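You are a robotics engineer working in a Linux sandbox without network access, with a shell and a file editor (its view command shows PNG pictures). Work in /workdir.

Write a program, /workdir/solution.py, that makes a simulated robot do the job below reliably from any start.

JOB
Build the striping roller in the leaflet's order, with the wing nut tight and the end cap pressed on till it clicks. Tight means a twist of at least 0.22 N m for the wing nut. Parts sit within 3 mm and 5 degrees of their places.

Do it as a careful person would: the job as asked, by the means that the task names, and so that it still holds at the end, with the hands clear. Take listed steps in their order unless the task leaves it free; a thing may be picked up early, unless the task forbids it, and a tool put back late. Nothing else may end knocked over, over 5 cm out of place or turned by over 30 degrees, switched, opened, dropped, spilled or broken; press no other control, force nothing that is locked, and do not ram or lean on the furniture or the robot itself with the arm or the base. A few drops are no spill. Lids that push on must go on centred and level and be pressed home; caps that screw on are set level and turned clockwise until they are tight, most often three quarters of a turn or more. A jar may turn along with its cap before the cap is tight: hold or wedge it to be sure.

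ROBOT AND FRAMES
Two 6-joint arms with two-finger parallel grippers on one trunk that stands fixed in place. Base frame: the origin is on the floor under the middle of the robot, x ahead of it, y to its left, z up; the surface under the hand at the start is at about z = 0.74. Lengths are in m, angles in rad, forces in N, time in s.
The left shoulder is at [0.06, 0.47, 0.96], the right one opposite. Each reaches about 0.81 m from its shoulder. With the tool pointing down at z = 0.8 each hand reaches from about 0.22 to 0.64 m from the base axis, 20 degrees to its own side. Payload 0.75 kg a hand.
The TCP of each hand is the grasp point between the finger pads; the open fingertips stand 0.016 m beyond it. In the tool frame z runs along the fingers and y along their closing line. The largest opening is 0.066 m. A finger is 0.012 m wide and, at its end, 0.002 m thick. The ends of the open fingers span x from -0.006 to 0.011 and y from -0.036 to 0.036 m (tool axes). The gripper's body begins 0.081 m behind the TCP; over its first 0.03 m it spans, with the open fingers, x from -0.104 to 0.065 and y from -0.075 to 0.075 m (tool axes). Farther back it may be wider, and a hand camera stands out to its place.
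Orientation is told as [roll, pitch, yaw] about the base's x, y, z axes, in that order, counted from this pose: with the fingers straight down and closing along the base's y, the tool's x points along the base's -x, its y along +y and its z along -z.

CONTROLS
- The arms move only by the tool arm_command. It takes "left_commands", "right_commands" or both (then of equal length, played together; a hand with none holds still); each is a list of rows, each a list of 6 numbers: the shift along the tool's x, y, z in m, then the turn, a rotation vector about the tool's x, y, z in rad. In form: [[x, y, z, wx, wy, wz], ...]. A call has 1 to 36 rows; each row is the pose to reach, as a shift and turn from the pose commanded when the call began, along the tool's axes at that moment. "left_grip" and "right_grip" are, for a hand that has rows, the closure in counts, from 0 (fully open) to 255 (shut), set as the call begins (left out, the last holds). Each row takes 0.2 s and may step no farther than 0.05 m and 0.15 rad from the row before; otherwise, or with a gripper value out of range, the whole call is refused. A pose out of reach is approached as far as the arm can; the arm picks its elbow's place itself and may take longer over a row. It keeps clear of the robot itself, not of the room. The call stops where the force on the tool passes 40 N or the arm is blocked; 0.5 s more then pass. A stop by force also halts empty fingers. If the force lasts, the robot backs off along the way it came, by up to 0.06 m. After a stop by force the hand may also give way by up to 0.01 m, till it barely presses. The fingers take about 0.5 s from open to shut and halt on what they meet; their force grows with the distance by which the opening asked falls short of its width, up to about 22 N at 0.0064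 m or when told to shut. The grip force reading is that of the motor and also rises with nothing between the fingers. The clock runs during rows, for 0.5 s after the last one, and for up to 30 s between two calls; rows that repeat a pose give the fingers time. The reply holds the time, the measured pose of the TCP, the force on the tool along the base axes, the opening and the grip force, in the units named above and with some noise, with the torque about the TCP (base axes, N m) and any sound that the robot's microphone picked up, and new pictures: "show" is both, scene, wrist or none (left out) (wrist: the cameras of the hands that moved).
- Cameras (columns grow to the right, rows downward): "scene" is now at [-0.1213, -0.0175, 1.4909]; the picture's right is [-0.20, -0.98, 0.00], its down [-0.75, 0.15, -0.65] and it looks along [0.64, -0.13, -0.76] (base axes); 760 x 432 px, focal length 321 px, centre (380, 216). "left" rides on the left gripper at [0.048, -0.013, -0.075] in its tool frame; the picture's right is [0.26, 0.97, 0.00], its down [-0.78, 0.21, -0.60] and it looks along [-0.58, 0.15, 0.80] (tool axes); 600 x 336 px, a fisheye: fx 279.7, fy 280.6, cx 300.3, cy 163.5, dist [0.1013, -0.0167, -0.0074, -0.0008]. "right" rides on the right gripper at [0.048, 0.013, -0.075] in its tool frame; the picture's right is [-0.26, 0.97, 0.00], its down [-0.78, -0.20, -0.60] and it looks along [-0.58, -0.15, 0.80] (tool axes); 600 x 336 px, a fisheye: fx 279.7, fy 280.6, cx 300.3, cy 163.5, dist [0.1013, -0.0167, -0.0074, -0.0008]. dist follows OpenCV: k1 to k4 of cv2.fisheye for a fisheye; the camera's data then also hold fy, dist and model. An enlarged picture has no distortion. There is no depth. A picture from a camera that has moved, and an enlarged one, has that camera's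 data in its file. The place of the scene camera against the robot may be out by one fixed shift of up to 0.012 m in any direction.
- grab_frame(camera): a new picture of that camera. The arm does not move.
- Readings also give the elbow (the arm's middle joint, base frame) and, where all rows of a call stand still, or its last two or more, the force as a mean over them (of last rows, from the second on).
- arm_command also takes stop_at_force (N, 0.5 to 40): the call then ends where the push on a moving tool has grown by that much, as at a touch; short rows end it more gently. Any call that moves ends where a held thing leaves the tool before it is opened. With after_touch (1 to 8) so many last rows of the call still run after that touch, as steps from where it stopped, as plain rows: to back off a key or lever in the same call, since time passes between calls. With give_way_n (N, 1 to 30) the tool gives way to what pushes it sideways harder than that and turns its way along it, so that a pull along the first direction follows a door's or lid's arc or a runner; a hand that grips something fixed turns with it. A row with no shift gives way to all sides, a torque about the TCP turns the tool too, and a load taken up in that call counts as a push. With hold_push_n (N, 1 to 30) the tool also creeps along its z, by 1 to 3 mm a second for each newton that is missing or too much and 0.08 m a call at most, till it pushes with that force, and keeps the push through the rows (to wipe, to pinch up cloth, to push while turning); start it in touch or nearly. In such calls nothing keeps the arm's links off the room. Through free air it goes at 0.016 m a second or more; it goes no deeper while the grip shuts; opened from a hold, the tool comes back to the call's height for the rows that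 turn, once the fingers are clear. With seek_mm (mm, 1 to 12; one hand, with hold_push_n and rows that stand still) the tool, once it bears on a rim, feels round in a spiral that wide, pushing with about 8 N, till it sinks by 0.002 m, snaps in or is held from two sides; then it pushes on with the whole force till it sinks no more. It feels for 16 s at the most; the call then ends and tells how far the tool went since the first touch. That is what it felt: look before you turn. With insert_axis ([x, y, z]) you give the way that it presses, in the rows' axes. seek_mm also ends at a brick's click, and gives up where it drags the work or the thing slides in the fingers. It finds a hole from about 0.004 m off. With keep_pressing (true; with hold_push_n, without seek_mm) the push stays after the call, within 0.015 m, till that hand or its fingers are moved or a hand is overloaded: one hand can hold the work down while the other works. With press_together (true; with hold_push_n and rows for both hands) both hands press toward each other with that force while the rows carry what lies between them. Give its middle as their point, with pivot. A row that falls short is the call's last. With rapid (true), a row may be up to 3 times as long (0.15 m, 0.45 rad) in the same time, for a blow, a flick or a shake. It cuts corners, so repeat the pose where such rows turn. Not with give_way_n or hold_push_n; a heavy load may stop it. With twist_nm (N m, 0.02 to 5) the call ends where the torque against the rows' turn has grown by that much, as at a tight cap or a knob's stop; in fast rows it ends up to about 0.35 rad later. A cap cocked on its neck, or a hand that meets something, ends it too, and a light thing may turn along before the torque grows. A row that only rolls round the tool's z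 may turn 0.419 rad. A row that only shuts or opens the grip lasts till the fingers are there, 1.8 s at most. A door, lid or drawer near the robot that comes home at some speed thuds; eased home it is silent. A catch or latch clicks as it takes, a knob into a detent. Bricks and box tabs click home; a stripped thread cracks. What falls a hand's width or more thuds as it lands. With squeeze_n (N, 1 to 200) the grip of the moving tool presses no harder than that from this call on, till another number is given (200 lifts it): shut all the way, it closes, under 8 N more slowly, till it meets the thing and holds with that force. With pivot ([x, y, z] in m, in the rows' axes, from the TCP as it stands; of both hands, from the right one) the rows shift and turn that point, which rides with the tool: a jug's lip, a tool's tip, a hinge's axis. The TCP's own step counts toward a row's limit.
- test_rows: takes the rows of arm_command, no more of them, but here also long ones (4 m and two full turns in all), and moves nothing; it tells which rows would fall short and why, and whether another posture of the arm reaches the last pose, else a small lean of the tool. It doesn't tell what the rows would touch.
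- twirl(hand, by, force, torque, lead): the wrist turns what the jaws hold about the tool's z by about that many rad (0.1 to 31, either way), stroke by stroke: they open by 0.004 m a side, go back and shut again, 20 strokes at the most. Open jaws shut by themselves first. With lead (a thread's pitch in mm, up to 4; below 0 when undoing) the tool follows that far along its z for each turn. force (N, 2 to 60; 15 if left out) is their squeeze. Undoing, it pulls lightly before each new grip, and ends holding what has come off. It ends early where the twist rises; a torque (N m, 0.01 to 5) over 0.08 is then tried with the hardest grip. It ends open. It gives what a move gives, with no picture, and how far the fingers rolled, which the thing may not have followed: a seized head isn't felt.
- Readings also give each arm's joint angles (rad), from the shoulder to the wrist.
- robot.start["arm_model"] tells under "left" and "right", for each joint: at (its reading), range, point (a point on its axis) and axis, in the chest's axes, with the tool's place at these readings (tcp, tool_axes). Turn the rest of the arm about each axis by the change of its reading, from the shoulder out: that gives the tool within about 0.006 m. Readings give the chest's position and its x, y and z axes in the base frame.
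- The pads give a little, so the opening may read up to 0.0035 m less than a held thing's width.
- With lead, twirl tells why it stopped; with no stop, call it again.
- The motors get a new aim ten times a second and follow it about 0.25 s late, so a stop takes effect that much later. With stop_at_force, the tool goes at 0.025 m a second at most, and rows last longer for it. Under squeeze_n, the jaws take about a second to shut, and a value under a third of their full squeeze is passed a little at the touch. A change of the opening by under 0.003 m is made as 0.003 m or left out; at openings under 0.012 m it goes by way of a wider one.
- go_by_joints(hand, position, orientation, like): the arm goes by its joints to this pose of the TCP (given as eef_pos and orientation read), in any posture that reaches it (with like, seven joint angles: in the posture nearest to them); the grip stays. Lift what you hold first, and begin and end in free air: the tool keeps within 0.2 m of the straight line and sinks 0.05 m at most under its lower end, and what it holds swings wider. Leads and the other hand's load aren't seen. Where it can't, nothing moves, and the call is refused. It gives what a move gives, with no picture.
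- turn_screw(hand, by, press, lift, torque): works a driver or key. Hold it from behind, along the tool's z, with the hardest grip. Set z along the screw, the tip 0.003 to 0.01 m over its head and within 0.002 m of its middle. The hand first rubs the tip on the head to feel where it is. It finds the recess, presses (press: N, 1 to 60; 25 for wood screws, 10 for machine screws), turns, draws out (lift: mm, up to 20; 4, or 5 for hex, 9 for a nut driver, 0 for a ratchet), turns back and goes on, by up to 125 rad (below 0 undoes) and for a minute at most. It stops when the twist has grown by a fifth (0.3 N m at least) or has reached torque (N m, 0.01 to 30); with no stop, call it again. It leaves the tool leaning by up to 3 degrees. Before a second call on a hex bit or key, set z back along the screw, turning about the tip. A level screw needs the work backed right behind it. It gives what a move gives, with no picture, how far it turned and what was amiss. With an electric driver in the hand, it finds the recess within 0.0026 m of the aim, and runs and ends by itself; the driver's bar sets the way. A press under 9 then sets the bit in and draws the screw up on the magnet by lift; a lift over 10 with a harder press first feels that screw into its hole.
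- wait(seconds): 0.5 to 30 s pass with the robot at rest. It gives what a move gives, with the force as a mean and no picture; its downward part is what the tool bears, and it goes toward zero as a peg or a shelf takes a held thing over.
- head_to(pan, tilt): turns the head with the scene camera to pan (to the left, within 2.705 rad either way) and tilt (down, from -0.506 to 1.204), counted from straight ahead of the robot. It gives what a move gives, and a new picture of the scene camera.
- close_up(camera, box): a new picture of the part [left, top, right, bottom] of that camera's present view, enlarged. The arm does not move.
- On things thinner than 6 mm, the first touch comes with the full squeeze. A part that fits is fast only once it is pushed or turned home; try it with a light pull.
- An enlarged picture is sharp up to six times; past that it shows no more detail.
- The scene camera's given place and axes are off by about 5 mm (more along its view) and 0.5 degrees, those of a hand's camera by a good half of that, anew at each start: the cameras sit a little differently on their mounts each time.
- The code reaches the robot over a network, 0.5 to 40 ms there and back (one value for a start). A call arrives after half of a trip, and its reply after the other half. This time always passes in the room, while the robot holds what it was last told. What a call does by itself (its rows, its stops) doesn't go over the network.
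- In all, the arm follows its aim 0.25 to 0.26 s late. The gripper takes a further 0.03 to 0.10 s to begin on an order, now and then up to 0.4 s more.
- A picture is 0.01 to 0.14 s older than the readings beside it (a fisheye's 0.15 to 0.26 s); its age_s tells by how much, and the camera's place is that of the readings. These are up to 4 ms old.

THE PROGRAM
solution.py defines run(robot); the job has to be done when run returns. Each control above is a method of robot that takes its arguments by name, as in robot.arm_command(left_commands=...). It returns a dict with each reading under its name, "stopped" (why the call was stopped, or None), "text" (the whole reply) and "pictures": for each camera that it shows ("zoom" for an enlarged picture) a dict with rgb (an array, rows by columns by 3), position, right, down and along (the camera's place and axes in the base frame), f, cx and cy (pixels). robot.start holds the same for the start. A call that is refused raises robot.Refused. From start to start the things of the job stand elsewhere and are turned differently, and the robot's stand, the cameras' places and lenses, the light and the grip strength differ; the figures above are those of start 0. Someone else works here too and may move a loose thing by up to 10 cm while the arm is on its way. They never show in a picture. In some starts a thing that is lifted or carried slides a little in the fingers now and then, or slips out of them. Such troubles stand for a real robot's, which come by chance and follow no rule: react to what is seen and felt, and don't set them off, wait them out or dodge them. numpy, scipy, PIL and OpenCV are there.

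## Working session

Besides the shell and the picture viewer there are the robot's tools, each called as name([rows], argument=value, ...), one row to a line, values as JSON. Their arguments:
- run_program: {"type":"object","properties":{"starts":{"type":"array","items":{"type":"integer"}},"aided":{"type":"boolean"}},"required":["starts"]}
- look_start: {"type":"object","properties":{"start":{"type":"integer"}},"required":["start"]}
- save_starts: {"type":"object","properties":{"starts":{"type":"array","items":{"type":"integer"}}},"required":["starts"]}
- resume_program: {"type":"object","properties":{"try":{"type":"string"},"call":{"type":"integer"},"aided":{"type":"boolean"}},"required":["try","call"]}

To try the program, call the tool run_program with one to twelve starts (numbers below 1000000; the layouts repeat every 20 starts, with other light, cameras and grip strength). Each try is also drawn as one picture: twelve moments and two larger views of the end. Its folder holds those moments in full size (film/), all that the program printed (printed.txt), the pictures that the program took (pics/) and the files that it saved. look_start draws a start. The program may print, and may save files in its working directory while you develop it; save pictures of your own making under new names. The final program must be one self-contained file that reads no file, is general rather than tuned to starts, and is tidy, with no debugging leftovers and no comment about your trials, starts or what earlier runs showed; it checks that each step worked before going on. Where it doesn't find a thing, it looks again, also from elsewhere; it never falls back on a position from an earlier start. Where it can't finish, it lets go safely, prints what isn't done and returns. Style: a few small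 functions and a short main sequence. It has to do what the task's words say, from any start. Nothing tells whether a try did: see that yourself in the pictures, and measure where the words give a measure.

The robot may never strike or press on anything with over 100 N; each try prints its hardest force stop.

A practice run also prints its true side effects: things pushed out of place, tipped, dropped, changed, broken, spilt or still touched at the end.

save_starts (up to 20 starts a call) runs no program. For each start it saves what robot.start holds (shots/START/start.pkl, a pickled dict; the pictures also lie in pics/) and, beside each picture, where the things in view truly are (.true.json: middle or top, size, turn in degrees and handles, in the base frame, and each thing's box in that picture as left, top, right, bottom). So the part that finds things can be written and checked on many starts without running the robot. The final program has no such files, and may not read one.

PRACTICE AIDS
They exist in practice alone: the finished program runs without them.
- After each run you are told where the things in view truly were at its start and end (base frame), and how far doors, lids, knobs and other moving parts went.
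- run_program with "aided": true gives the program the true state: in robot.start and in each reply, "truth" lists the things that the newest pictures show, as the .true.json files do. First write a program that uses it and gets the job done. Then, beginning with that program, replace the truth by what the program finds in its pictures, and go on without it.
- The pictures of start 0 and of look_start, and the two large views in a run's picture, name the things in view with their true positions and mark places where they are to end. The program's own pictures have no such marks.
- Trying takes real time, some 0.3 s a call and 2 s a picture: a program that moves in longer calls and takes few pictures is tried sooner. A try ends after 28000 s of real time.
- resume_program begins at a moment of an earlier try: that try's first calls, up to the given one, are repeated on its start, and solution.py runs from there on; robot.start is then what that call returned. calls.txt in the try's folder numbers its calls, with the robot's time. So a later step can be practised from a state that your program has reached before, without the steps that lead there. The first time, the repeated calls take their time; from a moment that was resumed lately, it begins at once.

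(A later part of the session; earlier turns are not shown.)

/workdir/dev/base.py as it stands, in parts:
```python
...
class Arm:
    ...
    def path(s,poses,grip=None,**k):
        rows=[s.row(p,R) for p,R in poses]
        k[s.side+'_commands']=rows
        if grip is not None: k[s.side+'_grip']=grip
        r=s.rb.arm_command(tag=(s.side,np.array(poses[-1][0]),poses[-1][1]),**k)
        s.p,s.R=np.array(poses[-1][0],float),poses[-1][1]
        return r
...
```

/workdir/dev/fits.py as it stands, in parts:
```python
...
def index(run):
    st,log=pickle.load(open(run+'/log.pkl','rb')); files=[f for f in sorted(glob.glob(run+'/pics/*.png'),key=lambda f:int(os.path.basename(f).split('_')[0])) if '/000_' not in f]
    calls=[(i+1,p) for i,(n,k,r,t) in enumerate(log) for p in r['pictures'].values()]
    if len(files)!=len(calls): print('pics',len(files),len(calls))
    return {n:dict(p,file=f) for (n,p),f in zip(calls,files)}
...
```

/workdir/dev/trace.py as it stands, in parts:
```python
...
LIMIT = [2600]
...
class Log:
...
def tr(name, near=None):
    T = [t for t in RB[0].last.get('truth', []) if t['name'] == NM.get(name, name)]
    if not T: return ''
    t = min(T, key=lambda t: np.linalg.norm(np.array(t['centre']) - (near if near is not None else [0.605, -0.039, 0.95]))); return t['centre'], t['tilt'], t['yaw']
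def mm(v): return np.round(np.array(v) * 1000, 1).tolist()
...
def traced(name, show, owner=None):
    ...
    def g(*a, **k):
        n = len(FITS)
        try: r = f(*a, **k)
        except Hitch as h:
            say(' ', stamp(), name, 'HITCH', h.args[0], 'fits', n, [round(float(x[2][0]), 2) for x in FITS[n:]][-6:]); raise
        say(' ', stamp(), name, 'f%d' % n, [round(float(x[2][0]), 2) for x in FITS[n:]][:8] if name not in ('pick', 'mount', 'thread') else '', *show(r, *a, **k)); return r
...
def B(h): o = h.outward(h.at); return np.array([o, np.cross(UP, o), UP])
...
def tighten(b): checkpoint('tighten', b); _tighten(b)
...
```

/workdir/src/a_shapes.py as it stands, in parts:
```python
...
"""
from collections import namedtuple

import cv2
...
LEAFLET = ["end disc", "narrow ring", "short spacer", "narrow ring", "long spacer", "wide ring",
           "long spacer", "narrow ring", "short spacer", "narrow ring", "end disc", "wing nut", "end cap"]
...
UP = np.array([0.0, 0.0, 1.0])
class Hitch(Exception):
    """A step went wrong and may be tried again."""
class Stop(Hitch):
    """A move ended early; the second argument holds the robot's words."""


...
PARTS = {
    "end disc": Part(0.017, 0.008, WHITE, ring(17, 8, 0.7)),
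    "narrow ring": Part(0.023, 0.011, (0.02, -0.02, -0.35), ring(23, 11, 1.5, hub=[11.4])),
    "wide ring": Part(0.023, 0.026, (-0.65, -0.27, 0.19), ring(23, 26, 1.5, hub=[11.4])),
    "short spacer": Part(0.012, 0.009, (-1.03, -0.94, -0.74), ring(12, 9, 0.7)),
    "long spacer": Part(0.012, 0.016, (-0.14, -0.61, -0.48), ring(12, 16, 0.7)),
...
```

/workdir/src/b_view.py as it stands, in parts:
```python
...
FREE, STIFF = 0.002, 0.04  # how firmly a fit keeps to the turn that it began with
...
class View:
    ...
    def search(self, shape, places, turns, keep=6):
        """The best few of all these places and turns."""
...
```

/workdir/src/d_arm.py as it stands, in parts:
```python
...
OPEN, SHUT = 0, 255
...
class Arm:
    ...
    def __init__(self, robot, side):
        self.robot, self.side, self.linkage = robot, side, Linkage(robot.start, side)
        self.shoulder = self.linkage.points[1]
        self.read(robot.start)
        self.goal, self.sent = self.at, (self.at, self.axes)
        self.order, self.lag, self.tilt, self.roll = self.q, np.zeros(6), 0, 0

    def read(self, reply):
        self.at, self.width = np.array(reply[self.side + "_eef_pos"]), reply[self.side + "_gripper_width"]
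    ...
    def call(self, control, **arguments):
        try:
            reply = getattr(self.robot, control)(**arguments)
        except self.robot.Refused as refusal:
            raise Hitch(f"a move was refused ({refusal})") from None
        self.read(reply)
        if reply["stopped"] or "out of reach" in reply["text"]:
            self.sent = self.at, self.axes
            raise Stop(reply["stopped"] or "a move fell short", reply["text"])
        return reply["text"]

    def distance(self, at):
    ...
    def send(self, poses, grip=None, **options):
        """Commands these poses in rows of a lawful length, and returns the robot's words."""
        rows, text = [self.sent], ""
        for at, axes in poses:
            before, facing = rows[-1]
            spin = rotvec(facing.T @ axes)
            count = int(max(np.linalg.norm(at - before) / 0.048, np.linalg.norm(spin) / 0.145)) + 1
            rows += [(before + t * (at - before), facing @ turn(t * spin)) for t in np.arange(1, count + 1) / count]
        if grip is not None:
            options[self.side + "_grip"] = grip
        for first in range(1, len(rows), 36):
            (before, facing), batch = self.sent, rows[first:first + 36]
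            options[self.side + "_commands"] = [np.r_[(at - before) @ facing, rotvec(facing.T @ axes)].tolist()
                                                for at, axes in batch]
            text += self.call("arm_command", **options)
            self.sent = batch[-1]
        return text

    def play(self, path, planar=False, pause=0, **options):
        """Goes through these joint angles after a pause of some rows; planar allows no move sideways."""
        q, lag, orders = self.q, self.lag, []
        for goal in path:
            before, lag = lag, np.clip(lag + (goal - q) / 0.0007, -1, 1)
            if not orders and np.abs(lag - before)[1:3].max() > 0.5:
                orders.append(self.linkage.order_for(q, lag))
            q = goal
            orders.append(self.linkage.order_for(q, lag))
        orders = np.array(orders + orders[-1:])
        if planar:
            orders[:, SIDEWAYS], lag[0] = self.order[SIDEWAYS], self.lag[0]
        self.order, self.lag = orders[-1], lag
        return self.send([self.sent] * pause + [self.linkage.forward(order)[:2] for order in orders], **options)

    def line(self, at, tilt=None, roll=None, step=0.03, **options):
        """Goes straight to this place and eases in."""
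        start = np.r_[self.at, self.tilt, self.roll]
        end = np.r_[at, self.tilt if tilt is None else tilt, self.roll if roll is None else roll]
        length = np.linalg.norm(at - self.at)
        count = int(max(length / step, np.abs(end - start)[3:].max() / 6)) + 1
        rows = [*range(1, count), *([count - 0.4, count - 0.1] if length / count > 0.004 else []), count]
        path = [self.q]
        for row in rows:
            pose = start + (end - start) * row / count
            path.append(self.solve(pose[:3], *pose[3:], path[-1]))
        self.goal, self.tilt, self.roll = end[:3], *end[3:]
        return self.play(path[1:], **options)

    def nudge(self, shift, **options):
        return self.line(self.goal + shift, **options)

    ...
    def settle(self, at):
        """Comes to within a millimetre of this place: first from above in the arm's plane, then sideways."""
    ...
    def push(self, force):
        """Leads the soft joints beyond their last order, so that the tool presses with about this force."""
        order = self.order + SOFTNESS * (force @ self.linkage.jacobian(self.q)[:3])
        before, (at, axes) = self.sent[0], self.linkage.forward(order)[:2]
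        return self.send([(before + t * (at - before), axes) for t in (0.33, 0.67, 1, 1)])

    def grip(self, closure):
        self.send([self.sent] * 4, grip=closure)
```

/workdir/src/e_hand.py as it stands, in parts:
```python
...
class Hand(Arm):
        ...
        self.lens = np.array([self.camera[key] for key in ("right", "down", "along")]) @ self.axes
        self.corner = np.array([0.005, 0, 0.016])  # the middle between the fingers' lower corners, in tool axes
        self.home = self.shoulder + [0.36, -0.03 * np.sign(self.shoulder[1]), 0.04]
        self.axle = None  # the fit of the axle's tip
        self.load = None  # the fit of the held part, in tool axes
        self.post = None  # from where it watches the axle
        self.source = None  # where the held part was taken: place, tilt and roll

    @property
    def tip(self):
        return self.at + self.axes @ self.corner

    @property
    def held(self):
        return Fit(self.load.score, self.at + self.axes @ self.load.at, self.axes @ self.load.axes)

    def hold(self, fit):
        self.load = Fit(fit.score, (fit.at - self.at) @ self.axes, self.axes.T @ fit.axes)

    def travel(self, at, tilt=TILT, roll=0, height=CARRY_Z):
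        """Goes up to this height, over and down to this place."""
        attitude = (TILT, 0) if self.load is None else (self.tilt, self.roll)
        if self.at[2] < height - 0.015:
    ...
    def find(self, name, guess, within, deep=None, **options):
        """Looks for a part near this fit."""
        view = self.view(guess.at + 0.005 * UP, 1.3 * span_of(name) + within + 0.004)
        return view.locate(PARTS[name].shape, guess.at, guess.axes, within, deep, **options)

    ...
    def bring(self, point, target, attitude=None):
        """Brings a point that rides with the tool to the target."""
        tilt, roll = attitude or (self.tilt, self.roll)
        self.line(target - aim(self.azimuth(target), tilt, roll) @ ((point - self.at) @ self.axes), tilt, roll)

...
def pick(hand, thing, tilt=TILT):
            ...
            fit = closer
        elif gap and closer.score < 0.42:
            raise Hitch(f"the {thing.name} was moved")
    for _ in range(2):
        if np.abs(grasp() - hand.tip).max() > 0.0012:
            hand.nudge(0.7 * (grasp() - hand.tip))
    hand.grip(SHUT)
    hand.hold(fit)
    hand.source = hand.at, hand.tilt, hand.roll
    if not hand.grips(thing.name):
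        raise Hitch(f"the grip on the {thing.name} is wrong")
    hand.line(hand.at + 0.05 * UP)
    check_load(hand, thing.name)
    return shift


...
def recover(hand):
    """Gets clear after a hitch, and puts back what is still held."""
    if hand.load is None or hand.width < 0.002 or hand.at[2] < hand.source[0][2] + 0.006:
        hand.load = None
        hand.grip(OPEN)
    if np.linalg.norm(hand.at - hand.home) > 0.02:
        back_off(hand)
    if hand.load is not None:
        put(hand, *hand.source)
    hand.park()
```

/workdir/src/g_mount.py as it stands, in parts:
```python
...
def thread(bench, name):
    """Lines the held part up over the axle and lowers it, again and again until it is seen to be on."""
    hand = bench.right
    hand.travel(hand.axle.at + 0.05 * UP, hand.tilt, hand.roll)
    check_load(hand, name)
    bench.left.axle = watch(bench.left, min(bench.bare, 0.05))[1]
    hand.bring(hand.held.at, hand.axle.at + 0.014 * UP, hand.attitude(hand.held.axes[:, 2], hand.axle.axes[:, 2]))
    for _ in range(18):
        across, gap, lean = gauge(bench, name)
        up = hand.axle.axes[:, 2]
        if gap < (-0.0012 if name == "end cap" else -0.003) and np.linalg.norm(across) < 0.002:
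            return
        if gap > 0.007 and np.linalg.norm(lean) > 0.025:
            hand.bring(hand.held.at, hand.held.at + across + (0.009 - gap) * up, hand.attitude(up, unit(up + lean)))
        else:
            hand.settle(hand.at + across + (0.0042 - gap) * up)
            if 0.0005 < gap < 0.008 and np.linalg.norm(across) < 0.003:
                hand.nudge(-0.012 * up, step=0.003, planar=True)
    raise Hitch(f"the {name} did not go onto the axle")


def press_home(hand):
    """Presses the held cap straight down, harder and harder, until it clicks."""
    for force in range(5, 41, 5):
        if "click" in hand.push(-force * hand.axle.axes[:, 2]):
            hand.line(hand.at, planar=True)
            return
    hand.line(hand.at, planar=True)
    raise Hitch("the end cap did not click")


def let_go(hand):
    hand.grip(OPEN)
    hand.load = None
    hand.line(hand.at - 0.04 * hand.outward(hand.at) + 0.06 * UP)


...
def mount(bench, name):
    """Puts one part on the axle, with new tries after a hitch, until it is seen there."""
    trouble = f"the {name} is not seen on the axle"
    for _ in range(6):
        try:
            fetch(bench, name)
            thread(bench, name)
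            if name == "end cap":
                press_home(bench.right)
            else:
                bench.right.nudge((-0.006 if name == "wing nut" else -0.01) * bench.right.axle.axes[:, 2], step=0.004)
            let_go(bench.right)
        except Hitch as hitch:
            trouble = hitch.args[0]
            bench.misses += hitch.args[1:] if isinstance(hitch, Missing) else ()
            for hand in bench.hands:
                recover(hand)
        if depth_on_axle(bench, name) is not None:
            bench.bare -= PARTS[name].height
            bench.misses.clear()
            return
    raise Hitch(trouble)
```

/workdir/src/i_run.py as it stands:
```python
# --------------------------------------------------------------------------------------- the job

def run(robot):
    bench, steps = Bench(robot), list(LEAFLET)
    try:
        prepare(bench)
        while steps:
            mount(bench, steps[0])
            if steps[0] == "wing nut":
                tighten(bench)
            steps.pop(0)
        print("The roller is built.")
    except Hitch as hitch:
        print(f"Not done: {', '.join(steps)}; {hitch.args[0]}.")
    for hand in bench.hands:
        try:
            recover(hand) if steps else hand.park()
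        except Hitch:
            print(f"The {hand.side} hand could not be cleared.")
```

```bash
cd /workdir; python3 - <<'EOF'
import re
def sub(path, a, b):
    s = open(path).read(); assert s.count(a) == 1, (path, a, s.count(a)); open(path, 'w').write(s.replace(a, b))
sub('src/a_shapes.py', "from collections import namedtuple\n", "import re\nfrom collections import namedtuple\n")
sub('src/d_arm.py', "self.order, self.lag, self.tilt, self.roll = self.q, np.zeros(6), 0, 0\n",
    "self.order, self.lag, self.tilt, self.roll = self.q, np.zeros(6), 0, 0\n        self.clicked = False\n")
sub('src/d_arm.py', """        self.read(reply)
        if reply["stopped"] or""", """        self.read(reply)
        self.clicked |= bool(re.search("heard:.*(click|snap)", reply["text"]))
        if reply["stopped"] or""")
sub('src/d_arm.py', """            raise Stop(reply["stopped"] or "a move fell short", reply["text"])
        return reply["text"]
""", """            raise Stop(reply["stopped"] or "a move fell short")
""")
sub('src/d_arm.py', '''"""Commands these poses in rows of a lawful length, and returns the robot's words."""
        rows, text = [self.sent], ""''', '''"""Commands these poses in rows of a lawful length."""
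        rows = [self.sent]''')
sub('src/d_arm.py', """            text += self.call("arm_command", **options)
            self.sent = batch[-1]
        return text
""", """            self.call("arm_command", **options)
            self.sent = batch[-1]
""")
sub('src/d_arm.py', "        return self.send([self.sent] * pause", "        self.send([self.sent] * pause")
sub('src/d_arm.py', "        return self.play(path[1:], **options)", "        self.play(path[1:], **options)")
sub('src/d_arm.py', "        return self.line(self.goal + shift", "        self.line(self.goal + shift")
sub('src/d_arm.py', "        return self.send([(before + t", "        self.send([(before + t")
sub('src/a_shapes.py', '''"""A move ended early; the second argument holds the robot's words."""''', '''"""A move ended early."""''')
sub('src/e_hand.py', """    def hold(self, fit):""", '''    @property
    def threaded(self):
        """Whether the held part is on the axle."""
        x, y, z = (self.held.at - self.axle.at) @ self.axle.axes
        return self.clicked or z < -0.003 and np.hypot(x, y) < min(0.005, -0.6 * z)

    def hold(self, fit):''')
sub('src/e_hand.py', """    hand.source = hand.at, hand.tilt, hand.roll
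""", """    hand.source, hand.clicked = (hand.at, hand.tilt, hand.roll), False
""")
sub('src/e_hand.py', '''"""Gets clear after a hitch, and puts back what is still held."""
    if hand.load is None or hand.width < 0.002 or hand.at[2] < hand.source[0][2] + 0.006:''',
 '''"""Gets clear after a hitch. What is held goes back, unless it lies on the board or is on the axle."""
    if hand.load is None or hand.width < 0.002 or hand.at[2] < hand.source[0][2] + 0.006 or hand.threaded:''')
sub('src/g_mount.py', """        if gap < (-0.0012 if name == "end cap" else -0.003) and np.linalg.norm(across) < 0.002:
            return
""", """        if hand.threaded:
            return
""")
s = open('src/g_mount.py').read()
a, b = s.index('def press_home'), s.index('def let_go')
s = s[:a] + s[b:]
s = s.replace("""            if name == "end cap":
                press_home(bench.right)
            else:
                bench.right.nudge((-0.006 if name == "wing nut" else -0.01) * bench.right.axle.axes[:, 2], step=0.004)
            let_go(bench.right)
""", """            let_go(bench.right, 0.01 if name.endswith(("disc", "ring", "spacer")) else 0.005)
""")
s = s.replace('''def let_go(hand):
''', '''def let_go(hand, depth):
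    """Slides the held part this much farther down the axle and lets it go."""
    hand.nudge(-depth * hand.axle.axes[:, 2], step=0.004)
''')
s = s.rstrip('\n') + '''


def press_cap(hand):
    """Presses on the cap's top with the shut fingers, harder and harder, until it clicks."""
    up = hand.axle.axes[:, 2]
    for _ in range(3):
        if hand.clicked:
            return
        hand.travel(hand.axle.at + 0.05 * UP, hand.tilt, hand.roll)
        hand.bring(hand.tip, hand.axle.at + 0.018 * up)
        cap = hand.find("end cap", hand.axle._replace(at=hand.axle.at - 0.0075 * up), 0.006, 0.003, stiffness=STIFF)
        if cap.score < 0.5:
            raise Hitch("the end cap is not seen on the axle")
        top = cap.at + PARTS["end cap"].height * up
        hand.grip(SHUT)
        hand.settle(hand.at + top + 0.004 * up - hand.tip)
        hand.nudge(-0.006 * up, step=0.003, planar=True)
        for force in range(5, 41, 5):
            if not hand.clicked and (top - hand.tip) @ up < 0.008:
                hand.push(-force * up)
        hand.line(hand.at + 0.03 * UP, planar=True)
        hand.grip(OPEN)
    if not hand.clicked:
        raise Hitch("the end cap did not click")


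'''
open('src/g_mount.py', 'w').write(s)
sub('src/i_run.py', """                tighten(bench)
""", """                tighten(bench)
            if steps[0] == "end cap":
                press_cap(bench.right)
""")
EOF
grep -n "stop.args" src/*.py; cat > /tmp/short.py <<'EOF'
LEAFLET[:12] = []
LIMIT[0] = 260
_prepare = prepare
def prepare(b): _prepare(b); b.bare = 0.017
traced('find', lambda r, h, n, g, *a, **k: (n, mm(B(h) @ (r.at - g.at)), tr(n)), Hand)
EOF
sh build.sh dev/trace.py /tmp/short.py; tail -c 300 src/g_mount.py | cat -A | tail -5
```

```text
src/h_nut.py:92:            yaw, tight = 0, "torque" in stop.args[0]
        hand.grip(OPEN)$
    if not hand.clicked:$
        raise Hitch("the end cap did not click")$
$
$
```

run_program(starts=[1,2,5,7,3,8], aided=true)

```text
start 1: the program ran to its end; ended at 85 s after 51 calls; force stops 0; side effects: none; picture: runs/034_start1/film.png
truly, at the start (base frame, m): end disc middle [0.541, 0.181, 0.756], turned -135.0 degrees; narrow foam ring middle [0.658, 0.191, 0.757], turned -135.0 degrees; short spacer middle [0.59, 0.23, 0.756], turned -135.0 degrees; narrow foam ring middle [0.714, 0.248, 0.757], turned -135.0 degrees; long spacer middle [0.336, -0.025, 0.76], turned -135.0 degrees; wide foam ring middle [0.318, -0.148, 0.765], turned -135.0 degrees; long spacer middle [0.29, -0.071, 0.76], turned -135.0 degrees; narrow foam ring middle [0.375, -0.092, 0.757], turned -135.0 degrees; short spacer middle [0.636, 0.276, 0.756], turned -135.0 degrees; narrow foam ring middle [0.689, 0.329, 0.757], turned -135.0 degrees; end disc middle [0.385, 0.025, 0.756], turned -135.0 degrees; wing nut middle [0.488, 0.127, 0.76], turned -135.0 degrees; end cap middle [0.431, 0.071, 0.76],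 turned -135.0 degrees; roller frame middle [0.541, -0.102, 0.84], turned -135.0 degrees; roller parts board middle [0.544, 0.021, 0.789], turned -135.0 degrees
truly, at the end (base frame, m): end disc middle [0.541, 0.181, 0.756], turned -135.0 degrees; narrow foam ring middle [0.658, 0.191, 0.757], turned -135.0 degrees; short spacer middle [0.59, 0.23, 0.756], turned -135.0 degrees; narrow foam ring middle [0.714, 0.248, 0.757], turned -135.0 degrees; long spacer middle [0.336, -0.025, 0.76], turned -135.0 degrees; wide foam ring middle [0.318, -0.148, 0.765], turned -135.0 degrees; long spacer middle [0.29, -0.071, 0.76], turned -135.0 degrees; narrow foam ring middle [0.375, -0.092, 0.757], turned -135.0 degrees; short spacer middle [0.636, 0.276, 0.756], turned -135.0 degrees; narrow foam ring middle [0.689, 0.329, 0.757], turned -135.0 degrees; end disc middle [0.385, 0.025, 0.756], turned -135.0 degrees; wing nut middle [0.488, 0.127, 0.76], turned -135.0 degrees; end cap middle [0.499, 0.053, 0.76], turned -148.0 degrees; striped cloth middle [0.644, -0.595, 0.766], its own corners [[0.602, -0.541, 0.741], [0.556, -0.676, 0.741], [0.563, -0.645, 0.797], [0.777, -0.5, 0.741]], 18% lying open; roller frame middle [0.541, -0.102, 0.84], turned -135.0 degrees
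Not done: end cap; the end cap is not seen on the axle.

start 2: the program ran to its end; ended at 137 s after 106 calls; force stops 0; side effects: none; picture: runs/034_start2/film.png
truly, at the start (base frame, m): end disc middle [0.541, 0.18, 0.756], turned -135.0 degrees; narrow foam ring middle [0.658, 0.191, 0.757], turned -135.0 degrees; short spacer middle [0.59, 0.23, 0.756], turned -135.0 degrees; narrow foam ring middle [0.714, 0.247, 0.757], turned -135.0 degrees; long spacer middle [0.336, -0.025, 0.76], turned -135.0 degrees; wide foam ring middle [0.318, -0.148, 0.765], turned -135.0 degrees; long spacer middle [0.29, -0.071, 0.76], turned -135.0 degrees; narrow foam ring middle [0.375, -0.092, 0.757], turned -135.0 degrees; short spacer middle [0.636, 0.276, 0.756], turned -135.0 degrees; narrow foam ring middle [0.689, 0.329, 0.757], turned -135.0 degrees; end disc middle [0.385, 0.025, 0.756], turned -135.0 degrees; wing nut middle [0.488, 0.127, 0.76], turned -135.0 degrees; end cap middle [0.431, 0.071, 0.76], turned -135.0 degrees; roller frame middle [0.541, -0.103, 0.84], turned -135.0 degrees; roller parts board middle [0.544, 0.021, 0.789], turned -135.0 degrees
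truly, at the end (base frame, m): end disc middle [0.541, 0.18, 0.756], turned -135.0 degrees; narrow foam ring middle [0.658, 0.191, 0.757], turned -135.0 degrees; short spacer middle [0.59, 0.23, 0.756], turned -135.0 degrees; narrow foam ring middle [0.714, 0.247, 0.757], turned -135.0 degrees; long spacer middle [0.336, -0.025, 0.76], turned -135.0 degrees; wide foam ring middle [0.318, -0.148, 0.765], turned -135.0 degrees; long spacer middle [0.29, -0.071, 0.76], turned -135.0 degrees; narrow foam ring middle [0.375, -0.092, 0.757], turned -135.0 degrees; short spacer middle [0.636, 0.276, 0.756], turned -135.0 degrees; narrow foam ring middle [0.689, 0.329, 0.757], turned -135.0 degrees; end disc middle [0.385, 0.025, 0.756], turned -135.0 degrees; wing nut middle [0.488, 0.127, 0.76], turned -135.0 degrees; end cap middle [0.605, -0.039, 0.926], turned -157.0 degrees; striped cloth middle [0.644, -0.595, 0.766], its own corners [[0.602, -0.541, 0.741], [0.556, -0.676, 0.741], [0.563, -0.645, 0.797], [0.777, -0.5, 0.741]], 18% lying open; roller frame middle [0.541, -0.102, 0.84], turned -135.0 degrees
The roller is built.

start 5: the program ran to its end; ended at 169 s after 130 calls; force stops 0; side effects: none; picture: runs/034_start5/film.png
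truly, at the start (base frame, m): end disc middle [0.541, 0.181, 0.756], turned -135.0 degrees; narrow foam ring middle [0.658, 0.191, 0.757], turned -135.0 degrees; short spacer middle [0.59, 0.23, 0.756], turned -135.0 degrees; narrow foam ring middle [0.714, 0.248, 0.757], turned -135.0 degrees; long spacer middle [0.336, -0.025, 0.76], turned -135.0 degrees; wide foam ring middle [0.318, -0.148, 0.765], turned -135.0 degrees; long spacer middle [0.29, -0.071, 0.76], turned -135.0 degrees; narrow foam ring middle [0.375, -0.092, 0.757], turned -135.0 degrees; short spacer middle [0.636, 0.276, 0.756], turned -135.0 degrees; narrow foam ring middle [0.689, 0.329, 0.757], turned -135.0 degrees; end disc middle [0.385, 0.025, 0.756], turned -135.0 degrees; wing nut middle [0.488, 0.127, 0.76], turned -135.0 degrees; end cap middle [0.431, 0.071, 0.76], turned -135.0 degrees; roller frame middle [0.541, -0.102, 0.84], turned -135.0 degrees; roller parts board middle [0.544, 0.021, 0.789], turned -135.0 degrees
truly, at the end (base frame, m): end disc middle [0.541, 0.181, 0.756], turned -135.0 degrees; narrow foam ring middle [0.658, 0.191, 0.757], turned -135.0 degrees; short spacer middle [0.59, 0.23, 0.756], turned -135.0 degrees; narrow foam ring middle [0.714, 0.248, 0.757], turned -135.0 degrees; long spacer middle [0.336, -0.025, 0.76], turned -135.0 degrees; wide foam ring middle [0.318, -0.148, 0.765], turned -135.0 degrees; long spacer middle [0.29, -0.071, 0.76], turned -135.0 degrees; narrow foam ring middle [0.375, -0.092, 0.757], turned -135.0 degrees; short spacer middle [0.636, 0.276, 0.756], turned -135.0 degrees; narrow foam ring middle [0.689, 0.329, 0.757], turned -135.0 degrees; end disc middle [0.385, 0.025, 0.756], turned -135.0 degrees; wing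 nut middle [0.488, 0.127, 0.76], turned -135.0 degrees; end cap middle [0.605, -0.039, 0.926], turned -158.0 degrees; striped cloth middle [0.644, -0.595, 0.766], its own corners [[0.602, -0.541, 0.741], [0.556, -0.676, 0.741], [0.563, -0.645, 0.797], [0.777, -0.5, 0.741]], 18% lying open; roller frame middle [0.541, -0.102, 0.84], turned -135.0 degrees
The roller is built.

start 7: the program ran to its end; ended at 129 s after 93 calls; force stops 0; side effects: none; picture: runs/034_start7/film.png
truly, at the start (base frame, m): end disc middle [0.541, 0.181, 0.756], turned -135.0 degrees; narrow foam ring middle [0.658, 0.191, 0.757], turned -135.0 degrees; short spacer middle [0.59, 0.23, 0.756], turned -135.0 degrees; narrow foam ring middle [0.714, 0.248, 0.757], turned -135.0 degrees; long spacer middle [0.336, -0.025, 0.76], turned -135.0 degrees; wide foam ring middle [0.318, -0.148, 0.765], turned -135.0 degrees; long spacer middle [0.29, -0.071, 0.76], turned -135.0 degrees; narrow foam ring middle [0.375, -0.092, 0.757], turned -135.0 degrees; short spacer middle [0.636, 0.276, 0.756], turned -135.0 degrees; narrow foam ring middle [0.689, 0.329, 0.757], turned -135.0 degrees; end disc middle [0.385, 0.025, 0.756], turned -135.0 degrees; wing nut middle [0.488, 0.127, 0.76], turned -135.0 degrees; end cap middle [0.431, 0.071, 0.76], turned -135.0 degrees; roller frame middle [0.541, -0.102, 0.84], turned -135.0 degrees; roller parts board middle [0.544, 0.021, 0.789], turned -135.0 degrees
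truly, at the end (base frame, m): end disc middle [0.541, 0.181, 0.756], turned -135.0 degrees; narrow foam ring middle [0.658, 0.191, 0.757], turned -135.0 degrees; short spacer middle [0.59, 0.23, 0.756], turned -135.0 degrees; narrow foam ring middle [0.714, 0.248, 0.757], turned -135.0 degrees; long spacer middle [0.336, -0.025, 0.76], turned -135.0 degrees; wide foam ring middle [0.318, -0.148, 0.765], turned -135.0 degrees; long spacer middle [0.29, -0.071, 0.76], turned -135.0 degrees; narrow foam ring middle [0.375, -0.092, 0.757], turned -135.0 degrees; short spacer middle [0.636, 0.276, 0.756], turned -135.0 degrees; narrow foam ring middle [0.689, 0.329, 0.757], turned -135.0 degrees; end disc middle [0.385, 0.025, 0.756], turned -135.0 degrees; wing nut middle [0.488, 0.127, 0.76], turned -135.0 degrees; end cap middle [0.604, -0.039, 0.926], turned -150.0 degrees; striped cloth middle [0.644, -0.595, 0.766], its own corners [[0.602, -0.541, 0.741], [0.556, -0.676, 0.741], [0.563, -0.645, 0.797], [0.777, -0.5, 0.741]], 18% lying open; roller frame middle [0.541, -0.102, 0.84], turned -135.0 degrees
The roller is built.

start 3: the program ran to its end; ended at 176 s after 159 calls; force stops 0; side effects: striper cap is still touched; picture: runs/034_start3/film.png
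truly, at the start (base frame, m): end disc middle [0.541, 0.181, 0.756], turned -135.0 degrees; narrow foam ring middle [0.658, 0.191, 0.757], turned -135.0 degrees; short spacer middle [0.59, 0.23, 0.756], turned -135.0 degrees; narrow foam ring middle [0.714, 0.248, 0.757], turned -135.0 degrees; long spacer middle [0.336, -0.025, 0.76], turned -135.0 degrees; wide foam ring middle [0.318, -0.148, 0.765], turned -135.0 degrees; long spacer middle [0.29, -0.071, 0.76], turned -135.0 degrees; narrow foam ring middle [0.375, -0.092, 0.757], turned -135.0 degrees; short spacer middle [0.636, 0.276, 0.756], turned -135.0 degrees; narrow foam ring middle [0.689, 0.329, 0.757], turned -135.0 degrees; end disc middle [0.385, 0.025, 0.756], turned -135.0 degrees; wing nut middle [0.488, 0.127, 0.76], turned -135.0 degrees; end cap middle [0.431, 0.071, 0.76], turned -135.0 degrees; roller frame middle [0.541, -0.102, 0.84], turned -135.0 degrees; roller parts board middle [0.544, 0.021, 0.789], turned -135.0 degrees
truly, at the end (base frame, m): end disc middle [0.541, 0.181, 0.756], turned -135.0 degrees; narrow foam ring middle [0.658, 0.191, 0.757], turned -135.0 degrees; short spacer middle [0.59, 0.23, 0.756], turned -135.0 degrees; narrow foam ring middle [0.714, 0.248, 0.757], turned -135.0 degrees; long spacer middle [0.336, -0.025, 0.76], turned -135.0 degrees; wide foam ring middle [0.318, -0.148, 0.765], turned -135.0 degrees; long spacer middle [0.29, -0.071, 0.76], turned -135.0 degrees; narrow foam ring middle [0.375, -0.092, 0.757], turned -135.0 degrees; short spacer middle [0.636, 0.276, 0.756], turned -135.0 degrees; narrow foam ring middle [0.689, 0.329, 0.757], turned -135.0 degrees; end disc middle [0.385, 0.025, 0.756], turned -135.0 degrees; wing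 nut middle [0.488, 0.127, 0.76], turned -135.0 degrees; end cap middle [0.618, -0.023, 0.991], turned -149.0 degrees; roller frame middle [0.541, -0.102, 0.84], turned -135.0 degrees; roller parts board middle [0.544, 0.021, 0.789], turned -135.0 degrees; striping roller leaflet middle [0.94, -0.003, 0.873], turned -135.0 degrees
Not done: end cap; a move fell short.
The right hand could not be cleared.

start 8: the program ran to its end; ended at 135 s after 104 calls; force stops 0; side effects: none; picture: runs/034_start8/film.png
truly, at the start (base frame, m): end disc middle [0.541, 0.181, 0.756], turned -135.0 degrees; narrow foam ring middle [0.658, 0.191, 0.757], turned -135.0 degrees; short spacer middle [0.59, 0.23, 0.756], turned -135.0 degrees; narrow foam ring middle [0.714, 0.248, 0.757], turned -135.0 degrees; long spacer middle [0.336, -0.025, 0.76], turned -135.0 degrees; wide foam ring middle [0.318, -0.148, 0.765], turned -135.0 degrees; long spacer middle [0.29, -0.071, 0.76], turned -135.0 degrees; narrow foam ring middle [0.375, -0.092, 0.757], turned -135.0 degrees; short spacer middle [0.636, 0.276, 0.756], turned -135.0 degrees; narrow foam ring middle [0.689, 0.329, 0.757], turned -135.0 degrees; end disc middle [0.385, 0.025, 0.756], turned -135.0 degrees; wing nut middle [0.488, 0.127, 0.76], turned -135.0 degrees; end cap middle [0.431, 0.071, 0.76], turned -135.0 degrees; roller frame middle [0.541, -0.102, 0.84], turned -135.0 degrees; roller parts board middle [0.544, 0.021, 0.789], turned -135.0 degrees
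truly, at the end (base frame, m): end disc middle [0.541, 0.181, 0.756], turned -135.0 degrees; narrow foam ring middle [0.657, 0.191, 0.757], turned -135.0 degrees; short spacer middle [0.59, 0.23, 0.756], turned -135.0 degrees; narrow foam ring middle [0.714, 0.248, 0.757], turned -135.0 degrees; long spacer middle [0.336, -0.025, 0.76], turned -135.0 degrees; wide foam ring middle [0.318, -0.148, 0.765], turned -135.0 degrees; long spacer middle [0.29, -0.071, 0.76], turned -135.0 degrees; narrow foam ring middle [0.375, -0.092, 0.757], turned -135.0 degrees; short spacer middle [0.636, 0.276, 0.756], turned -135.0 degrees; narrow foam ring middle [0.689, 0.329, 0.757], turned -135.0 degrees; end disc middle [0.385, 0.025, 0.756], turned -135.0 degrees; wing nut middle [0.488, 0.128, 0.76], turned -135.0 degrees; end cap middle [0.605, -0.039, 0.926], turned -155.0 degrees; striped cloth middle [0.644, -0.595, 0.766], its own corners [[0.602, -0.541, 0.741], [0.556, -0.676, 0.741], [0.563, -0.645, 0.797], [0.777, -0.5, 0.741]], 18% lying open; roller frame middle [0.541, -0.102, 0.84], turned -135.0 degrees
The roller is built.
```

```bash
cd /workdir; for s in 1 3 2 5 7 8; do echo == $s; sed -n '/POINT/,$p' runs/034_start$s/log.txt | cut -c1-200 ; done
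```

```text
== 1
POINT end cap #26 t45
  #27 t45 choose f7 [] end cap right [0.4211 0.0594] 0.91 room 37.2 15
  #30 t51 find f7 [0.83] end cap [17.3, -17.4, 0.6] ([0.431, 0.071, 0.76], 0, -135.0)
  #30 t51 first_look f7 [0.83] [24.1, 4.5, 0.6] [ 0.0908 -0.0597  0.9941]
  #32 t53 find f8 [0.14] end cap [20.3, 12.6, -4.8] ([0.499, 0.053, 0.76], 0, -148.0)
  #32 t53 pick HITCH the end cap was moved fits 7 [0.83, 0.14]
  #33 t54 recover f9 [] left
  #38 t64 recover f9 [] right
  #40 t67 watch f9 [0.77] [0.1, 0.2, -0.2]
  #40 t67 depth_on_axle f9 [0.77, 0.46] 22.2 17.0 ([0.499, 0.053, 0.76], 0, -148.0)
  #43 t72 find f11 [0.33] end cap [0.4, 0.0, -7.7] ([0.499, 0.053, 0.76], 0, -148.0)
  #47 t79 recover f12 [] left
  #51 t86 recover f12 [] right
== 3
POINT end cap #25 t43
  #26 t43 choose f7 [] end cap right [0.4251 0.0674] 0.89 room 37.2 16
  #29 t49 find f7 [0.88] end cap [10.9, 1.2, -16.0] ([0.431, 0.071, 0.76], 0, -135.0)
  #29 t49 first_look f7 [0.88] [5.1, 9.7, -16.0] [-0.0435  0.1073  0.9933]
  #31 t52 find f8 [0.89] end cap [-0.8, -4.7, 5.3] ([0.431, 0.071, 0.76], 0, -135.0)
  #33 t53 find f9 [0.89] end cap [-0.7, 3.0, -0.5] ([0.431, 0.071, 0.76], 0, -135.0)
  #35 t54 find f10 [0.89] end cap [0.8, 1.6, 0.4] ([0.431, 0.071, 0.76], 0, -135.0)
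  #40 t60 find f11 [0.78] end cap [0.9, -4.7, 1.6] ([0.435, 0.068, 0.811], 1, -136.0)
  #40 t60 check_load f11 [0.78] 0.0148 [-1.5, 0.7, 2.6] ([0.435, 0.068, 0.811], 1, -136.0)
  #40 t60 pick f7  [0.89, 0.89, 0.89]
  #44 t66 find f12 [0.67] end cap [1.5, 0.0, -0.4] ([0.606, -0.032, 0.964], 2, -151.0)
  #44 t66 check_load f12 [0.67] 0.0148 [-3.0, 0.7, 3.0] ([0.606, -0.032, 0.964], 2, -151.0)
  #46 t69 watch f13 [0.75] [-0.0, 0.0, -0.1]
  #49 t71 gauge f14 [0.67, 0.96, 0.64, 0.55] e [-2.1, -3.8] gap 5.5 lean [-0.7, 1.0] ([0.599, -0.038, 0.95], 2, -150.0)
  #58 t78 gauge f18 [0.7, 0.84, 0.66, 0.6] e [3.1, 1.3] gap 4.7 lean [-1.0, 1.0] ([0.599, -0.043, 0.947], 2, -151.0)
  #65 t84 gauge f22 [0.68, 0.94, 0.64, 0.61] e [9.9, -0.6] gap 11.7 lean [-2.4, 1.2] ([0.6, -0.04, 0.946], 2, -151.0)
  #68 t85 gauge f26 [0.66, 0.98, 0.6, 0.58] e [1.4, -2.5] gap 5.9 lean [1.8, -0.1] ([0.607, -0.034, 0.94], 0, -150.0)
  #78 t96 gauge f30 [0.74, 0.95, 0.58, 0.63] e [-7.3, 0.6] gap 1.0 lean [0.5, -0.5] ([0.612, -0.035, 0.935], 2, -150.0)
  #88 t107 gauge f34 [0.68, 0.97, 0.67, 0.62] e [4.3, 0.8] gap 1.7 lean [-0.5, -0.6] ([0.605, -0.039, 0.937], 1, -150.0)
  #95 t114 gauge f38 [0.66, 0.98, 0.49, 0.56] e [2.4, -0.9] gap 1.2 lean [-0.6, -0.6] ([0.607, -0.036, 0.935], 1, -150.0)
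  #104 t122 gauge f42 [0.73, 0.97, 0.63, 0.58] e [-6.2, 0.3] gap 0.7 lean [0.8, -0.3] ([0.612, -0.034, 0.935], 2, -150.0)
  #112 t129 gauge f46 [0.68, 0.98, 0.7, 0.61] e [4.9, 0.9] gap 3.6 lean [0.6, -0.6] ([0.606, -0.038, 0.938], 1, -150.0)
  #125 t140 gauge f50 [0.73, 0.98, 0.61, 0.56] e [0.4, -0.0] gap 0.6 lean [1.9, -0.7] ([0.609, -0.035, 0.935], 1, -150.0)
  #134 t149 gauge f54 [0.73, 0.9, 0.47, 0.64] e [0.4, -1.8] gap -0.5 lean [-0.3, -0.2] ([0.612, -0.034, 0.935], 2, -150.0)
  #144 t159 gauge f58 [0.75, 0.98, 0.48, 0.67] e [13.3, 1.0] gap -7.4 lean [3.3, -0.7] ([0.612, -0.034, 0.936], 1, -150.0)
  #152 t166 gauge HITCH the end cap and the axle cannot be made out fits 62 [0.71, 0.15, 0.61, 0.57]
  #156 t173 recover f66 [] left
   >> 157 None ['right hand out of reach, approached as far as the arm can: row 3 (row 3: the arm is stretched; short by 0.008 m and 0.0 rad)'] [1.2, 1.3, -0.1] [-0.1, 0.19, 0.05]
  #157 t174 recover HITCH a move fell short fits 66 []
  #158 t175 recover f66 [] left
   >> 159 None ['right hand out of reach, approached as far as the arm can: row 1 (row 1: the arm is stretched; short by 0.008 m and 0.0 rad)'] [-1.9, -2.8, -1.2] [0.07, -0.12, -0.01]
  #159 t176 recover HITCH a move fell short fits 66 []
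== 2
POINT end cap #25 t44
  #26 t44 choose f7 [] end cap right [0.4389 0.0753] 0.93 room 38.4 15
  #29 t50 find f7 [0.79] end cap [-11.9, 9.9, -11.5] ([0.431, 0.071, 0.76], 0, -135.0)
  #29 t50 first_look f7 [0.79] [-14.9, -4.1, -11.5] [-0.0389  0.0125  0.9992]
  #31 t52 find f8 [0.88] end cap [-0.6, -1.7, 2.5] ([0.431, 0.071, 0.76], 0, -135.0)
  #33 t53 find f9 [0.89] end cap [0.1, 0.4, 1.4] ([0.431, 0.071, 0.76], 0, -135.0)
  #35 t55 find f10 [0.9] end cap [0.3, 0.5, 0.1] ([0.431, 0.071, 0.76], 0, -135.0)
  #39 t59 find f11 [0.81] end cap [-0.5, -2.1, 1.7] ([0.434, 0.069, 0.811], 1, -135.0)
  #39 t59 check_load f11 [0.81] 0.0144 [1.1, 0.8, 4.1] ([0.434, 0.069, 0.811], 1, -135.0)
  #39 t59 pick f7  [0.88, 0.89, 0.9]
  #43 t65 find f12 [0.79] end cap [0.3, 0.1, -1.5] ([0.598, -0.036, 0.967], 1, -153.0)
  #43 t65 check_load f12 [0.79] 0.0144 [0.8, 0.7, 5.6] ([0.598, -0.036, 0.967], 1, -153.0)
  #45 t68 watch f13 [0.64] [-0.0, -0.0, -0.0]
  #48 t70 gauge f14 [0.76, 0.98, 0.75, 0.72] e [2.9, -2.6] gap 11.8 lean [-2.7, 0.3] ([0.6, -0.039, 0.946], 1, -154.0)
  #51 t72 gauge f18 [0.79, 0.98, 0.69, 0.83] e [0.5, 0.4] gap 9.3 lean [0.2, 0.0] ([0.604, -0.04, 0.944], 1, -154.0)
  #63 t82 gauge f22 [0.75, 0.96, 0.68, 0.59] e [-1.1, -1.0] gap 0.9 lean [-0.2, 0.1] ([0.603, -0.04, 0.935], 1, -154.0)
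  #73 t92 gauge f26 [0.74, 0.95, 0.69, 0.61] e [-0.9, 0.8] gap 0.5 lean [1.1, 0.1] ([0.604, -0.04, 0.935], 2, -154.0)
  #78 t97 gauge f30 [0.77, 0.96, 0.76, 0.64] e [-0.1, 0.0] gap 4.4 lean [1.3, -0.3] ([0.603, -0.04, 0.938], 1, -154.0)
  #81 t99 gauge f34 [0.74, 0.95, 0.7, 0.58] e [2.1, -0.2] gap 0.6 lean [3.0, -0.2] ([0.604, -0.039, 0.935], 3, -154.0)
  #87 t106 gauge f38 [0.74, 0.96, 0.68, 0.59] e [-3.5, -0.1] gap -7.1 lean [0.7, -0.1] ([0.605, -0.037, 0.927], 1, -154.0)
  #92 t112 watch f42 [0.63] [-2.1, 2.5, -11.5]
  #92 t112 depth_on_axle f42 [0.63, 0.79] 7.5 17.0 ([0.605, -0.039, 0.927], 0, -157.0)
  #96 t117 find f44 [0.81] end cap [1.2, -2.4, -1.3] ([0.605, -0.039, 0.927], 0, -157.0)
  #101 t125 push f45 [] [ 0. -0. -5.] [ 0.6039 -0.0385  0.946 ] [4.6, 1.8, 12.2]
   >> 102 None ['heard: snap'] [3.3, 0.7, 14.7] [0.15, -0.14, 0.02]
  #102 t126 push f45 [] [  0.  -1. -10.] [ 0.6048 -0.0391  0.9444] [3.3, 0.7, 14.7]
== 5
POINT end cap #26 t45
  #27 t45 choose f7 [] end cap right [0.433  0.0693] 0.89 room 37.2 15
  #30 t51 find f7 [0.85] end cap [0.8, -0.4, -1.0] ([0.431, 0.071, 0.76], 0, -135.0)
  #30 t51 first_look f7 [0.85] [0.8, 0.4, -1.0] [0.0179 0.0341 0.9993]
  #32 t53 find f8 [0.87] end cap [-2.2, 0.1, 3.1] ([0.431, 0.071, 0.76], 0, -135.0)
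  #34 t55 find f9 [0.88] end cap [-0.2, 0.5, 0.0] ([0.431, 0.071, 0.76], 0, -135.0)
  #36 t56 find f10 [0.88] end cap [0.2, -0.1, 0.8] ([0.431, 0.071, 0.76], 0, -135.0)
  #41 t63 find f11 [0.74] end cap [1.3, 4.1, -0.0] ([0.427, 0.073, 0.81], 1, -134.0)
  #41 t63 check_load f11 [0.74] 0.0146 [-3.1, 1.0, 0.7] ([0.427, 0.073, 0.81], 1, -134.0)
  #41 t63 pick f7  [0.87, 0.88, 0.88]
  #44 t68 find f12 [0.74] end cap [-0.3, 0.0, 0.1] ([0.608, -0.037, 0.97], 1, -152.0)
  #44 t68 check_load f12 [0.74] 0.0146 [-2.8, 1.0, 0.6] ([0.608, -0.037, 0.97], 1, -152.0)
  #46 t71 watch f13 [0.72] [-0.3, -0.1, -0.8]
  #49 t73 gauge f14 [0.61, 0.88, 0.55, 0.72] e [-0.6, -0.4] gap 12.7 lean [0.5, -0.6] ([0.603, -0.039, 0.947], 1, -152.0)
  #64 t86 gauge f18 [0.57, 0.87, 0.47, 0.65] e [0.5, 0.5] gap 0.6 lean [-2.3, -0.2] ([0.603, -0.04, 0.935], 2, -153.0)
  #75 t100 gauge f22 [0.66, 0.8, 0.61, 0.75] e [-1.5, 0.4] gap -0.2 lean [-0.7, 0.1] ([0.604, -0.039, 0.931], 1, -153.0)
  #82 t108 gauge f26 [0.59, 0.81, 0.55, 0.78] e [-0.0, 0.6] gap 3.2 lean [-2.1, -1.2] ([0.603, -0.04, 0.938], 2, -153.0)
  #89 t114 gauge f30 [0.54, 0.79, 0.54, 0.62] e [1.6, -0.8] gap 1.1 lean [0.5, 0.1] ([0.604, -0.038, 0.935], 0, -153.0)
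  #98 t124 gauge f34 [0.56, 0.83, 0.48, 0.66] e [-2.9, 0.3] gap -7.0 lean [-1.1, 0.2] ([0.606, -0.038, 0.928], 1, -153.0)
  #103 t131 watch f38 [0.6] [-1.0, 2.3, -8.5]
  #103 t131 depth_on_axle f38 [0.6, 0.78] 8.1 17.0 ([0.604, -0.039, 0.927], 0, -149.0)
  #106 t134 find f40 [0.69] end cap [-0.9, -0.2, 0.4] ([0.604, -0.039, 0.927], 0, -149.0)
  #118 t147 push f41 [] [ 0. -0. -5.] [ 0.6029 -0.043   0.9524] [10.9, 7.8, 4.8]
  #119 t149 push f41 [] [  0.  -0. -10.] [ 0.6019 -0.0436  0.9519] [7.7, 6.3, 7.8]
  #120 t150 push f41 [] [  0.  -0. -15.] [ 0.601  -0.0442  0.9518] [6.6, 4.1, 10.8]
  #121 t151 push f41 [] [  0.  -0. -20.] [ 0.6009 -0.0447  0.9513] [-0.5, -1.4, 12.1]
  #122 t153 push f41 [] [  0.  -0. -25.] [ 0.6009 -0.0457  0.9502] [-3.2, -3.2, 13.7]
  #123 t154 push f41 [] [  0.  -0. -30.] [ 0.6012 -0.0459  0.9501] [5.3, 2.9, 21.3]
  #124 t156 push f41 [] [  0.  -0. -35.] [ 0.6008 -0.0463  0.95  ] [2.9, 1.3, 24.0]
  #125 t157 push f41 [] [  0.  -0. -40.] [ 0.6004 -0.0465  0.9501] [5.0, 3.5, 26.9]
   >> 126 None ['heard: snap'] [1.8, 2.5, -2.2] [0.14, -0.05, 0.0]
== 7
POINT end cap #26 t45
  #27 t45 choose f7 [] end cap right [0.433  0.0773] 0.84 room 39.9 12
  #30 t51 find f7 [0.85] end cap [-2.3, -0.4, -4.5] ([0.431, 0.071, 0.76], 0, -135.0)
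  #30 t51 first_look f7 [0.85] [-1.0, -2.1, -4.5] [ 0.0167 -0.0014  0.9999]
  #32 t53 find f8 [0.88] end cap [-2.5, 0.6, 1.3] ([0.431, 0.071, 0.76], 0, -135.0)
  #34 t55 find f9 [0.86] end cap [-0.2, -0.2, -0.5] ([0.431, 0.071, 0.76], 0, -135.0)
  #36 t56 find f10 [0.87] end cap [0.1, -0.3, 1.3] ([0.431, 0.071, 0.76], 0, -135.0)
  #41 t62 find f11 [0.74] end cap [1.4, 1.5, 0.1] ([0.43, 0.071, 0.811], 0, -135.0)
  #41 t62 check_load f11 [0.74] 0.0146 [-2.4, 0.9, 2.3] ([0.43, 0.071, 0.811], 0, -135.0)
  #41 t62 pick f7  [0.88, 0.86, 0.87]
  #44 t67 find f12 [0.75] end cap [-0.9, 0.1, 0.8] ([0.608, -0.037, 0.966], 1, -151.0)
  #44 t67 check_load f12 [0.75] 0.0146 [-1.5, 0.7, 1.5] ([0.608, -0.037, 0.966], 1, -151.0)
  #46 t70 watch f13 [0.79] [-0.1, 0.1, -0.4]
  #49 t72 gauge f14 [0.74, 0.9, 0.81, 0.67] e [5.2, -2.0] gap 8.6 lean [-0.8, 0.1] ([0.6, -0.04, 0.943], 3, -151.0)
  #58 t81 gauge f18 [0.69, 0.83, 0.82, 0.87] e [-1.1, 0.2] gap 2.9 lean [-3.1, 0.2] ([0.606, -0.039, 0.937], 3, -151.0)
  #68 t92 gauge f22 [0.69, 0.9, 0.76, 0.88] e [-0.9, -0.1] gap -7.1 lean [-2.4, 0.4] ([0.604, -0.038, 0.928], 2, -151.0)
  #73 t99 watch f26 [0.5] [0.0, 0.0, 0.0]
  #73 t99 depth_on_axle f26 [0.5, 0.79] 7.8 17.0 ([0.604, -0.039, 0.927], 0, -151.0)
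  #76 t103 find f28 [0.69] end cap [0.4, -0.5, -0.6] ([0.604, -0.039, 0.927], 0, -151.0)
  #84 t112 push f29 [] [-0.  0. -5.] [ 0.6029 -0.0394  0.9529] [6.5, 4.8, 7.3]
  #85 t114 push f29 [] [ -0.   0. -10.] [ 0.6028 -0.0395  0.9527] [7.0, 6.1, 12.4]
  #86 t115 push f29 [] [ -0.   0. -15.] [ 0.6024 -0.0397  0.9527] [6.2, 4.2, 14.4]
  #87 t116 push f29 [] [ -0.   0. -20.] [ 0.6023 -0.0396  0.9525] [5.8, 5.9, 17.3]
  #88 t118 push f29 [] [ -0.   0. -25.] [ 0.6021 -0.0395  0.9522] [8.7, 7.2, 22.1]
   >> 89 None ['heard: snap'] [8.7, 7.7, 22.8] [0.04, 0.05, 0.02]
  #89 t119 push f29 [] [ -0.   0. -30.] [ 0.6007 -0.0388  0.9516] [8.7, 7.7, 22.8]
== 8
POINT end cap #25 t44
  #26 t44 choose f7 [] end cap right [0.429  0.0674] 0.92 room 38.4 15
  #29 t50 find f7 [0.87] end cap [9.0, -18.6, -6.1] ([0.431, 0.071, 0.76], 0, -135.0)
  #29 t50 first_look f7 [0.87] [20.4, -3.2, -6.1] [0.0547 0.0252 0.9982]
  #31 t52 find f8 [0.88] end cap [-1.4, 4.4, 4.1] ([0.431, 0.071, 0.76], 0, -135.0)
  #33 t54 find f9 [0.89] end cap [0.1, -2.1, -0.6] ([0.431, 0.071, 0.76], 0, -135.0)
  #35 t55 find f10 [0.88] end cap [0.2, -0.6, 0.8] ([0.431, 0.071, 0.76], 0, -135.0)
  #40 t61 find f11 [0.83] end cap [0.6, -5.6, 0.8] ([0.438, 0.065, 0.809], 1, -136.0)
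  #40 t61 check_load f11 [0.83] 0.0147 [-0.8, 0.4, 4.8] ([0.438, 0.065, 0.809], 1, -136.0)
  #40 t61 pick f7  [0.88, 0.89, 0.88]
  #43 t66 find f12 [0.83] end cap [-0.3, -0.4, -0.0] ([0.612, -0.035, 0.963], 0, -155.0)
  #43 t66 check_load f12 [0.83] 0.0147 [-0.5, 0.8, 4.8] ([0.612, -0.035, 0.963], 0, -155.0)
  #45 t69 watch f13 [0.77] [-0.1, -0.1, 0.1]
  #48 t71 gauge f14 [0.78, 0.93, 0.74, 0.74] e [2.4, 3.4] gap 15.6 lean [-2.4, 0.3] ([0.605, -0.043, 0.95], 1, -154.0)
  #51 t72 gauge f18 [0.79, 0.75, 0.78, 0.73] e [1.6, -4.1] gap 8.5 lean [0.9, 0.1] ([0.601, -0.037, 0.943], 0, -153.0)
  #57 t79 gauge f22 [0.79, 0.78, 0.69, 0.7] e [1.0, -3.0] gap 1.3 lean [-0.7, -0.0] ([0.604, -0.039, 0.935], 0, -154.0)
  #63 t84 gauge f26 [0.76, 0.83, 0.73, 0.74] e [0.1, 1.0] gap 0.7 lean [-0.4, -0.0] ([0.606, -0.04, 0.935], 0, -154.0)
  #73 t96 gauge f30 [0.77, 0.79, 0.85, 0.51] e [-0.4, 0.0] gap -7.9 lean [1.5, -0.3] ([0.606, -0.039, 0.927], 1, -154.0)
  #78 t102 watch f34 [0.67] [-2.6, 2.2, -11.7]
  #78 t102 depth_on_axle f34 [0.67, 0.76] 8.0 17.0 ([0.605, -0.038, 0.927], 0, -154.0)
  #81 t105 find f36 [0.75] end cap [-0.6, 2.3, -1.0] ([0.605, -0.038, 0.927], 0, -154.0)
  #97 t120 push f37 [] [-0.  0. -5.] [ 0.611  -0.0552  0.9501] [13.8, 3.6, 8.3]
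  #98 t122 push f37 [] [ -0.   0. -10.] [ 0.6108 -0.0556  0.9501] [13.5, 3.9, 10.4]
  #99 t123 push f37 [] [ -0.   0. -15.] [ 0.61   -0.057   0.9498] [9.9, 0.7, 13.2]
   >> 100 None ['heard: snap'] [10.6, 1.7, 17.7] [-0.27, -0.05, -0.01]
  #100 t124 push f37 [] [ -1.   1. -20.] [ 0.6109 -0.0572  0.9487] [10.6, 1.7, 17.7]
```

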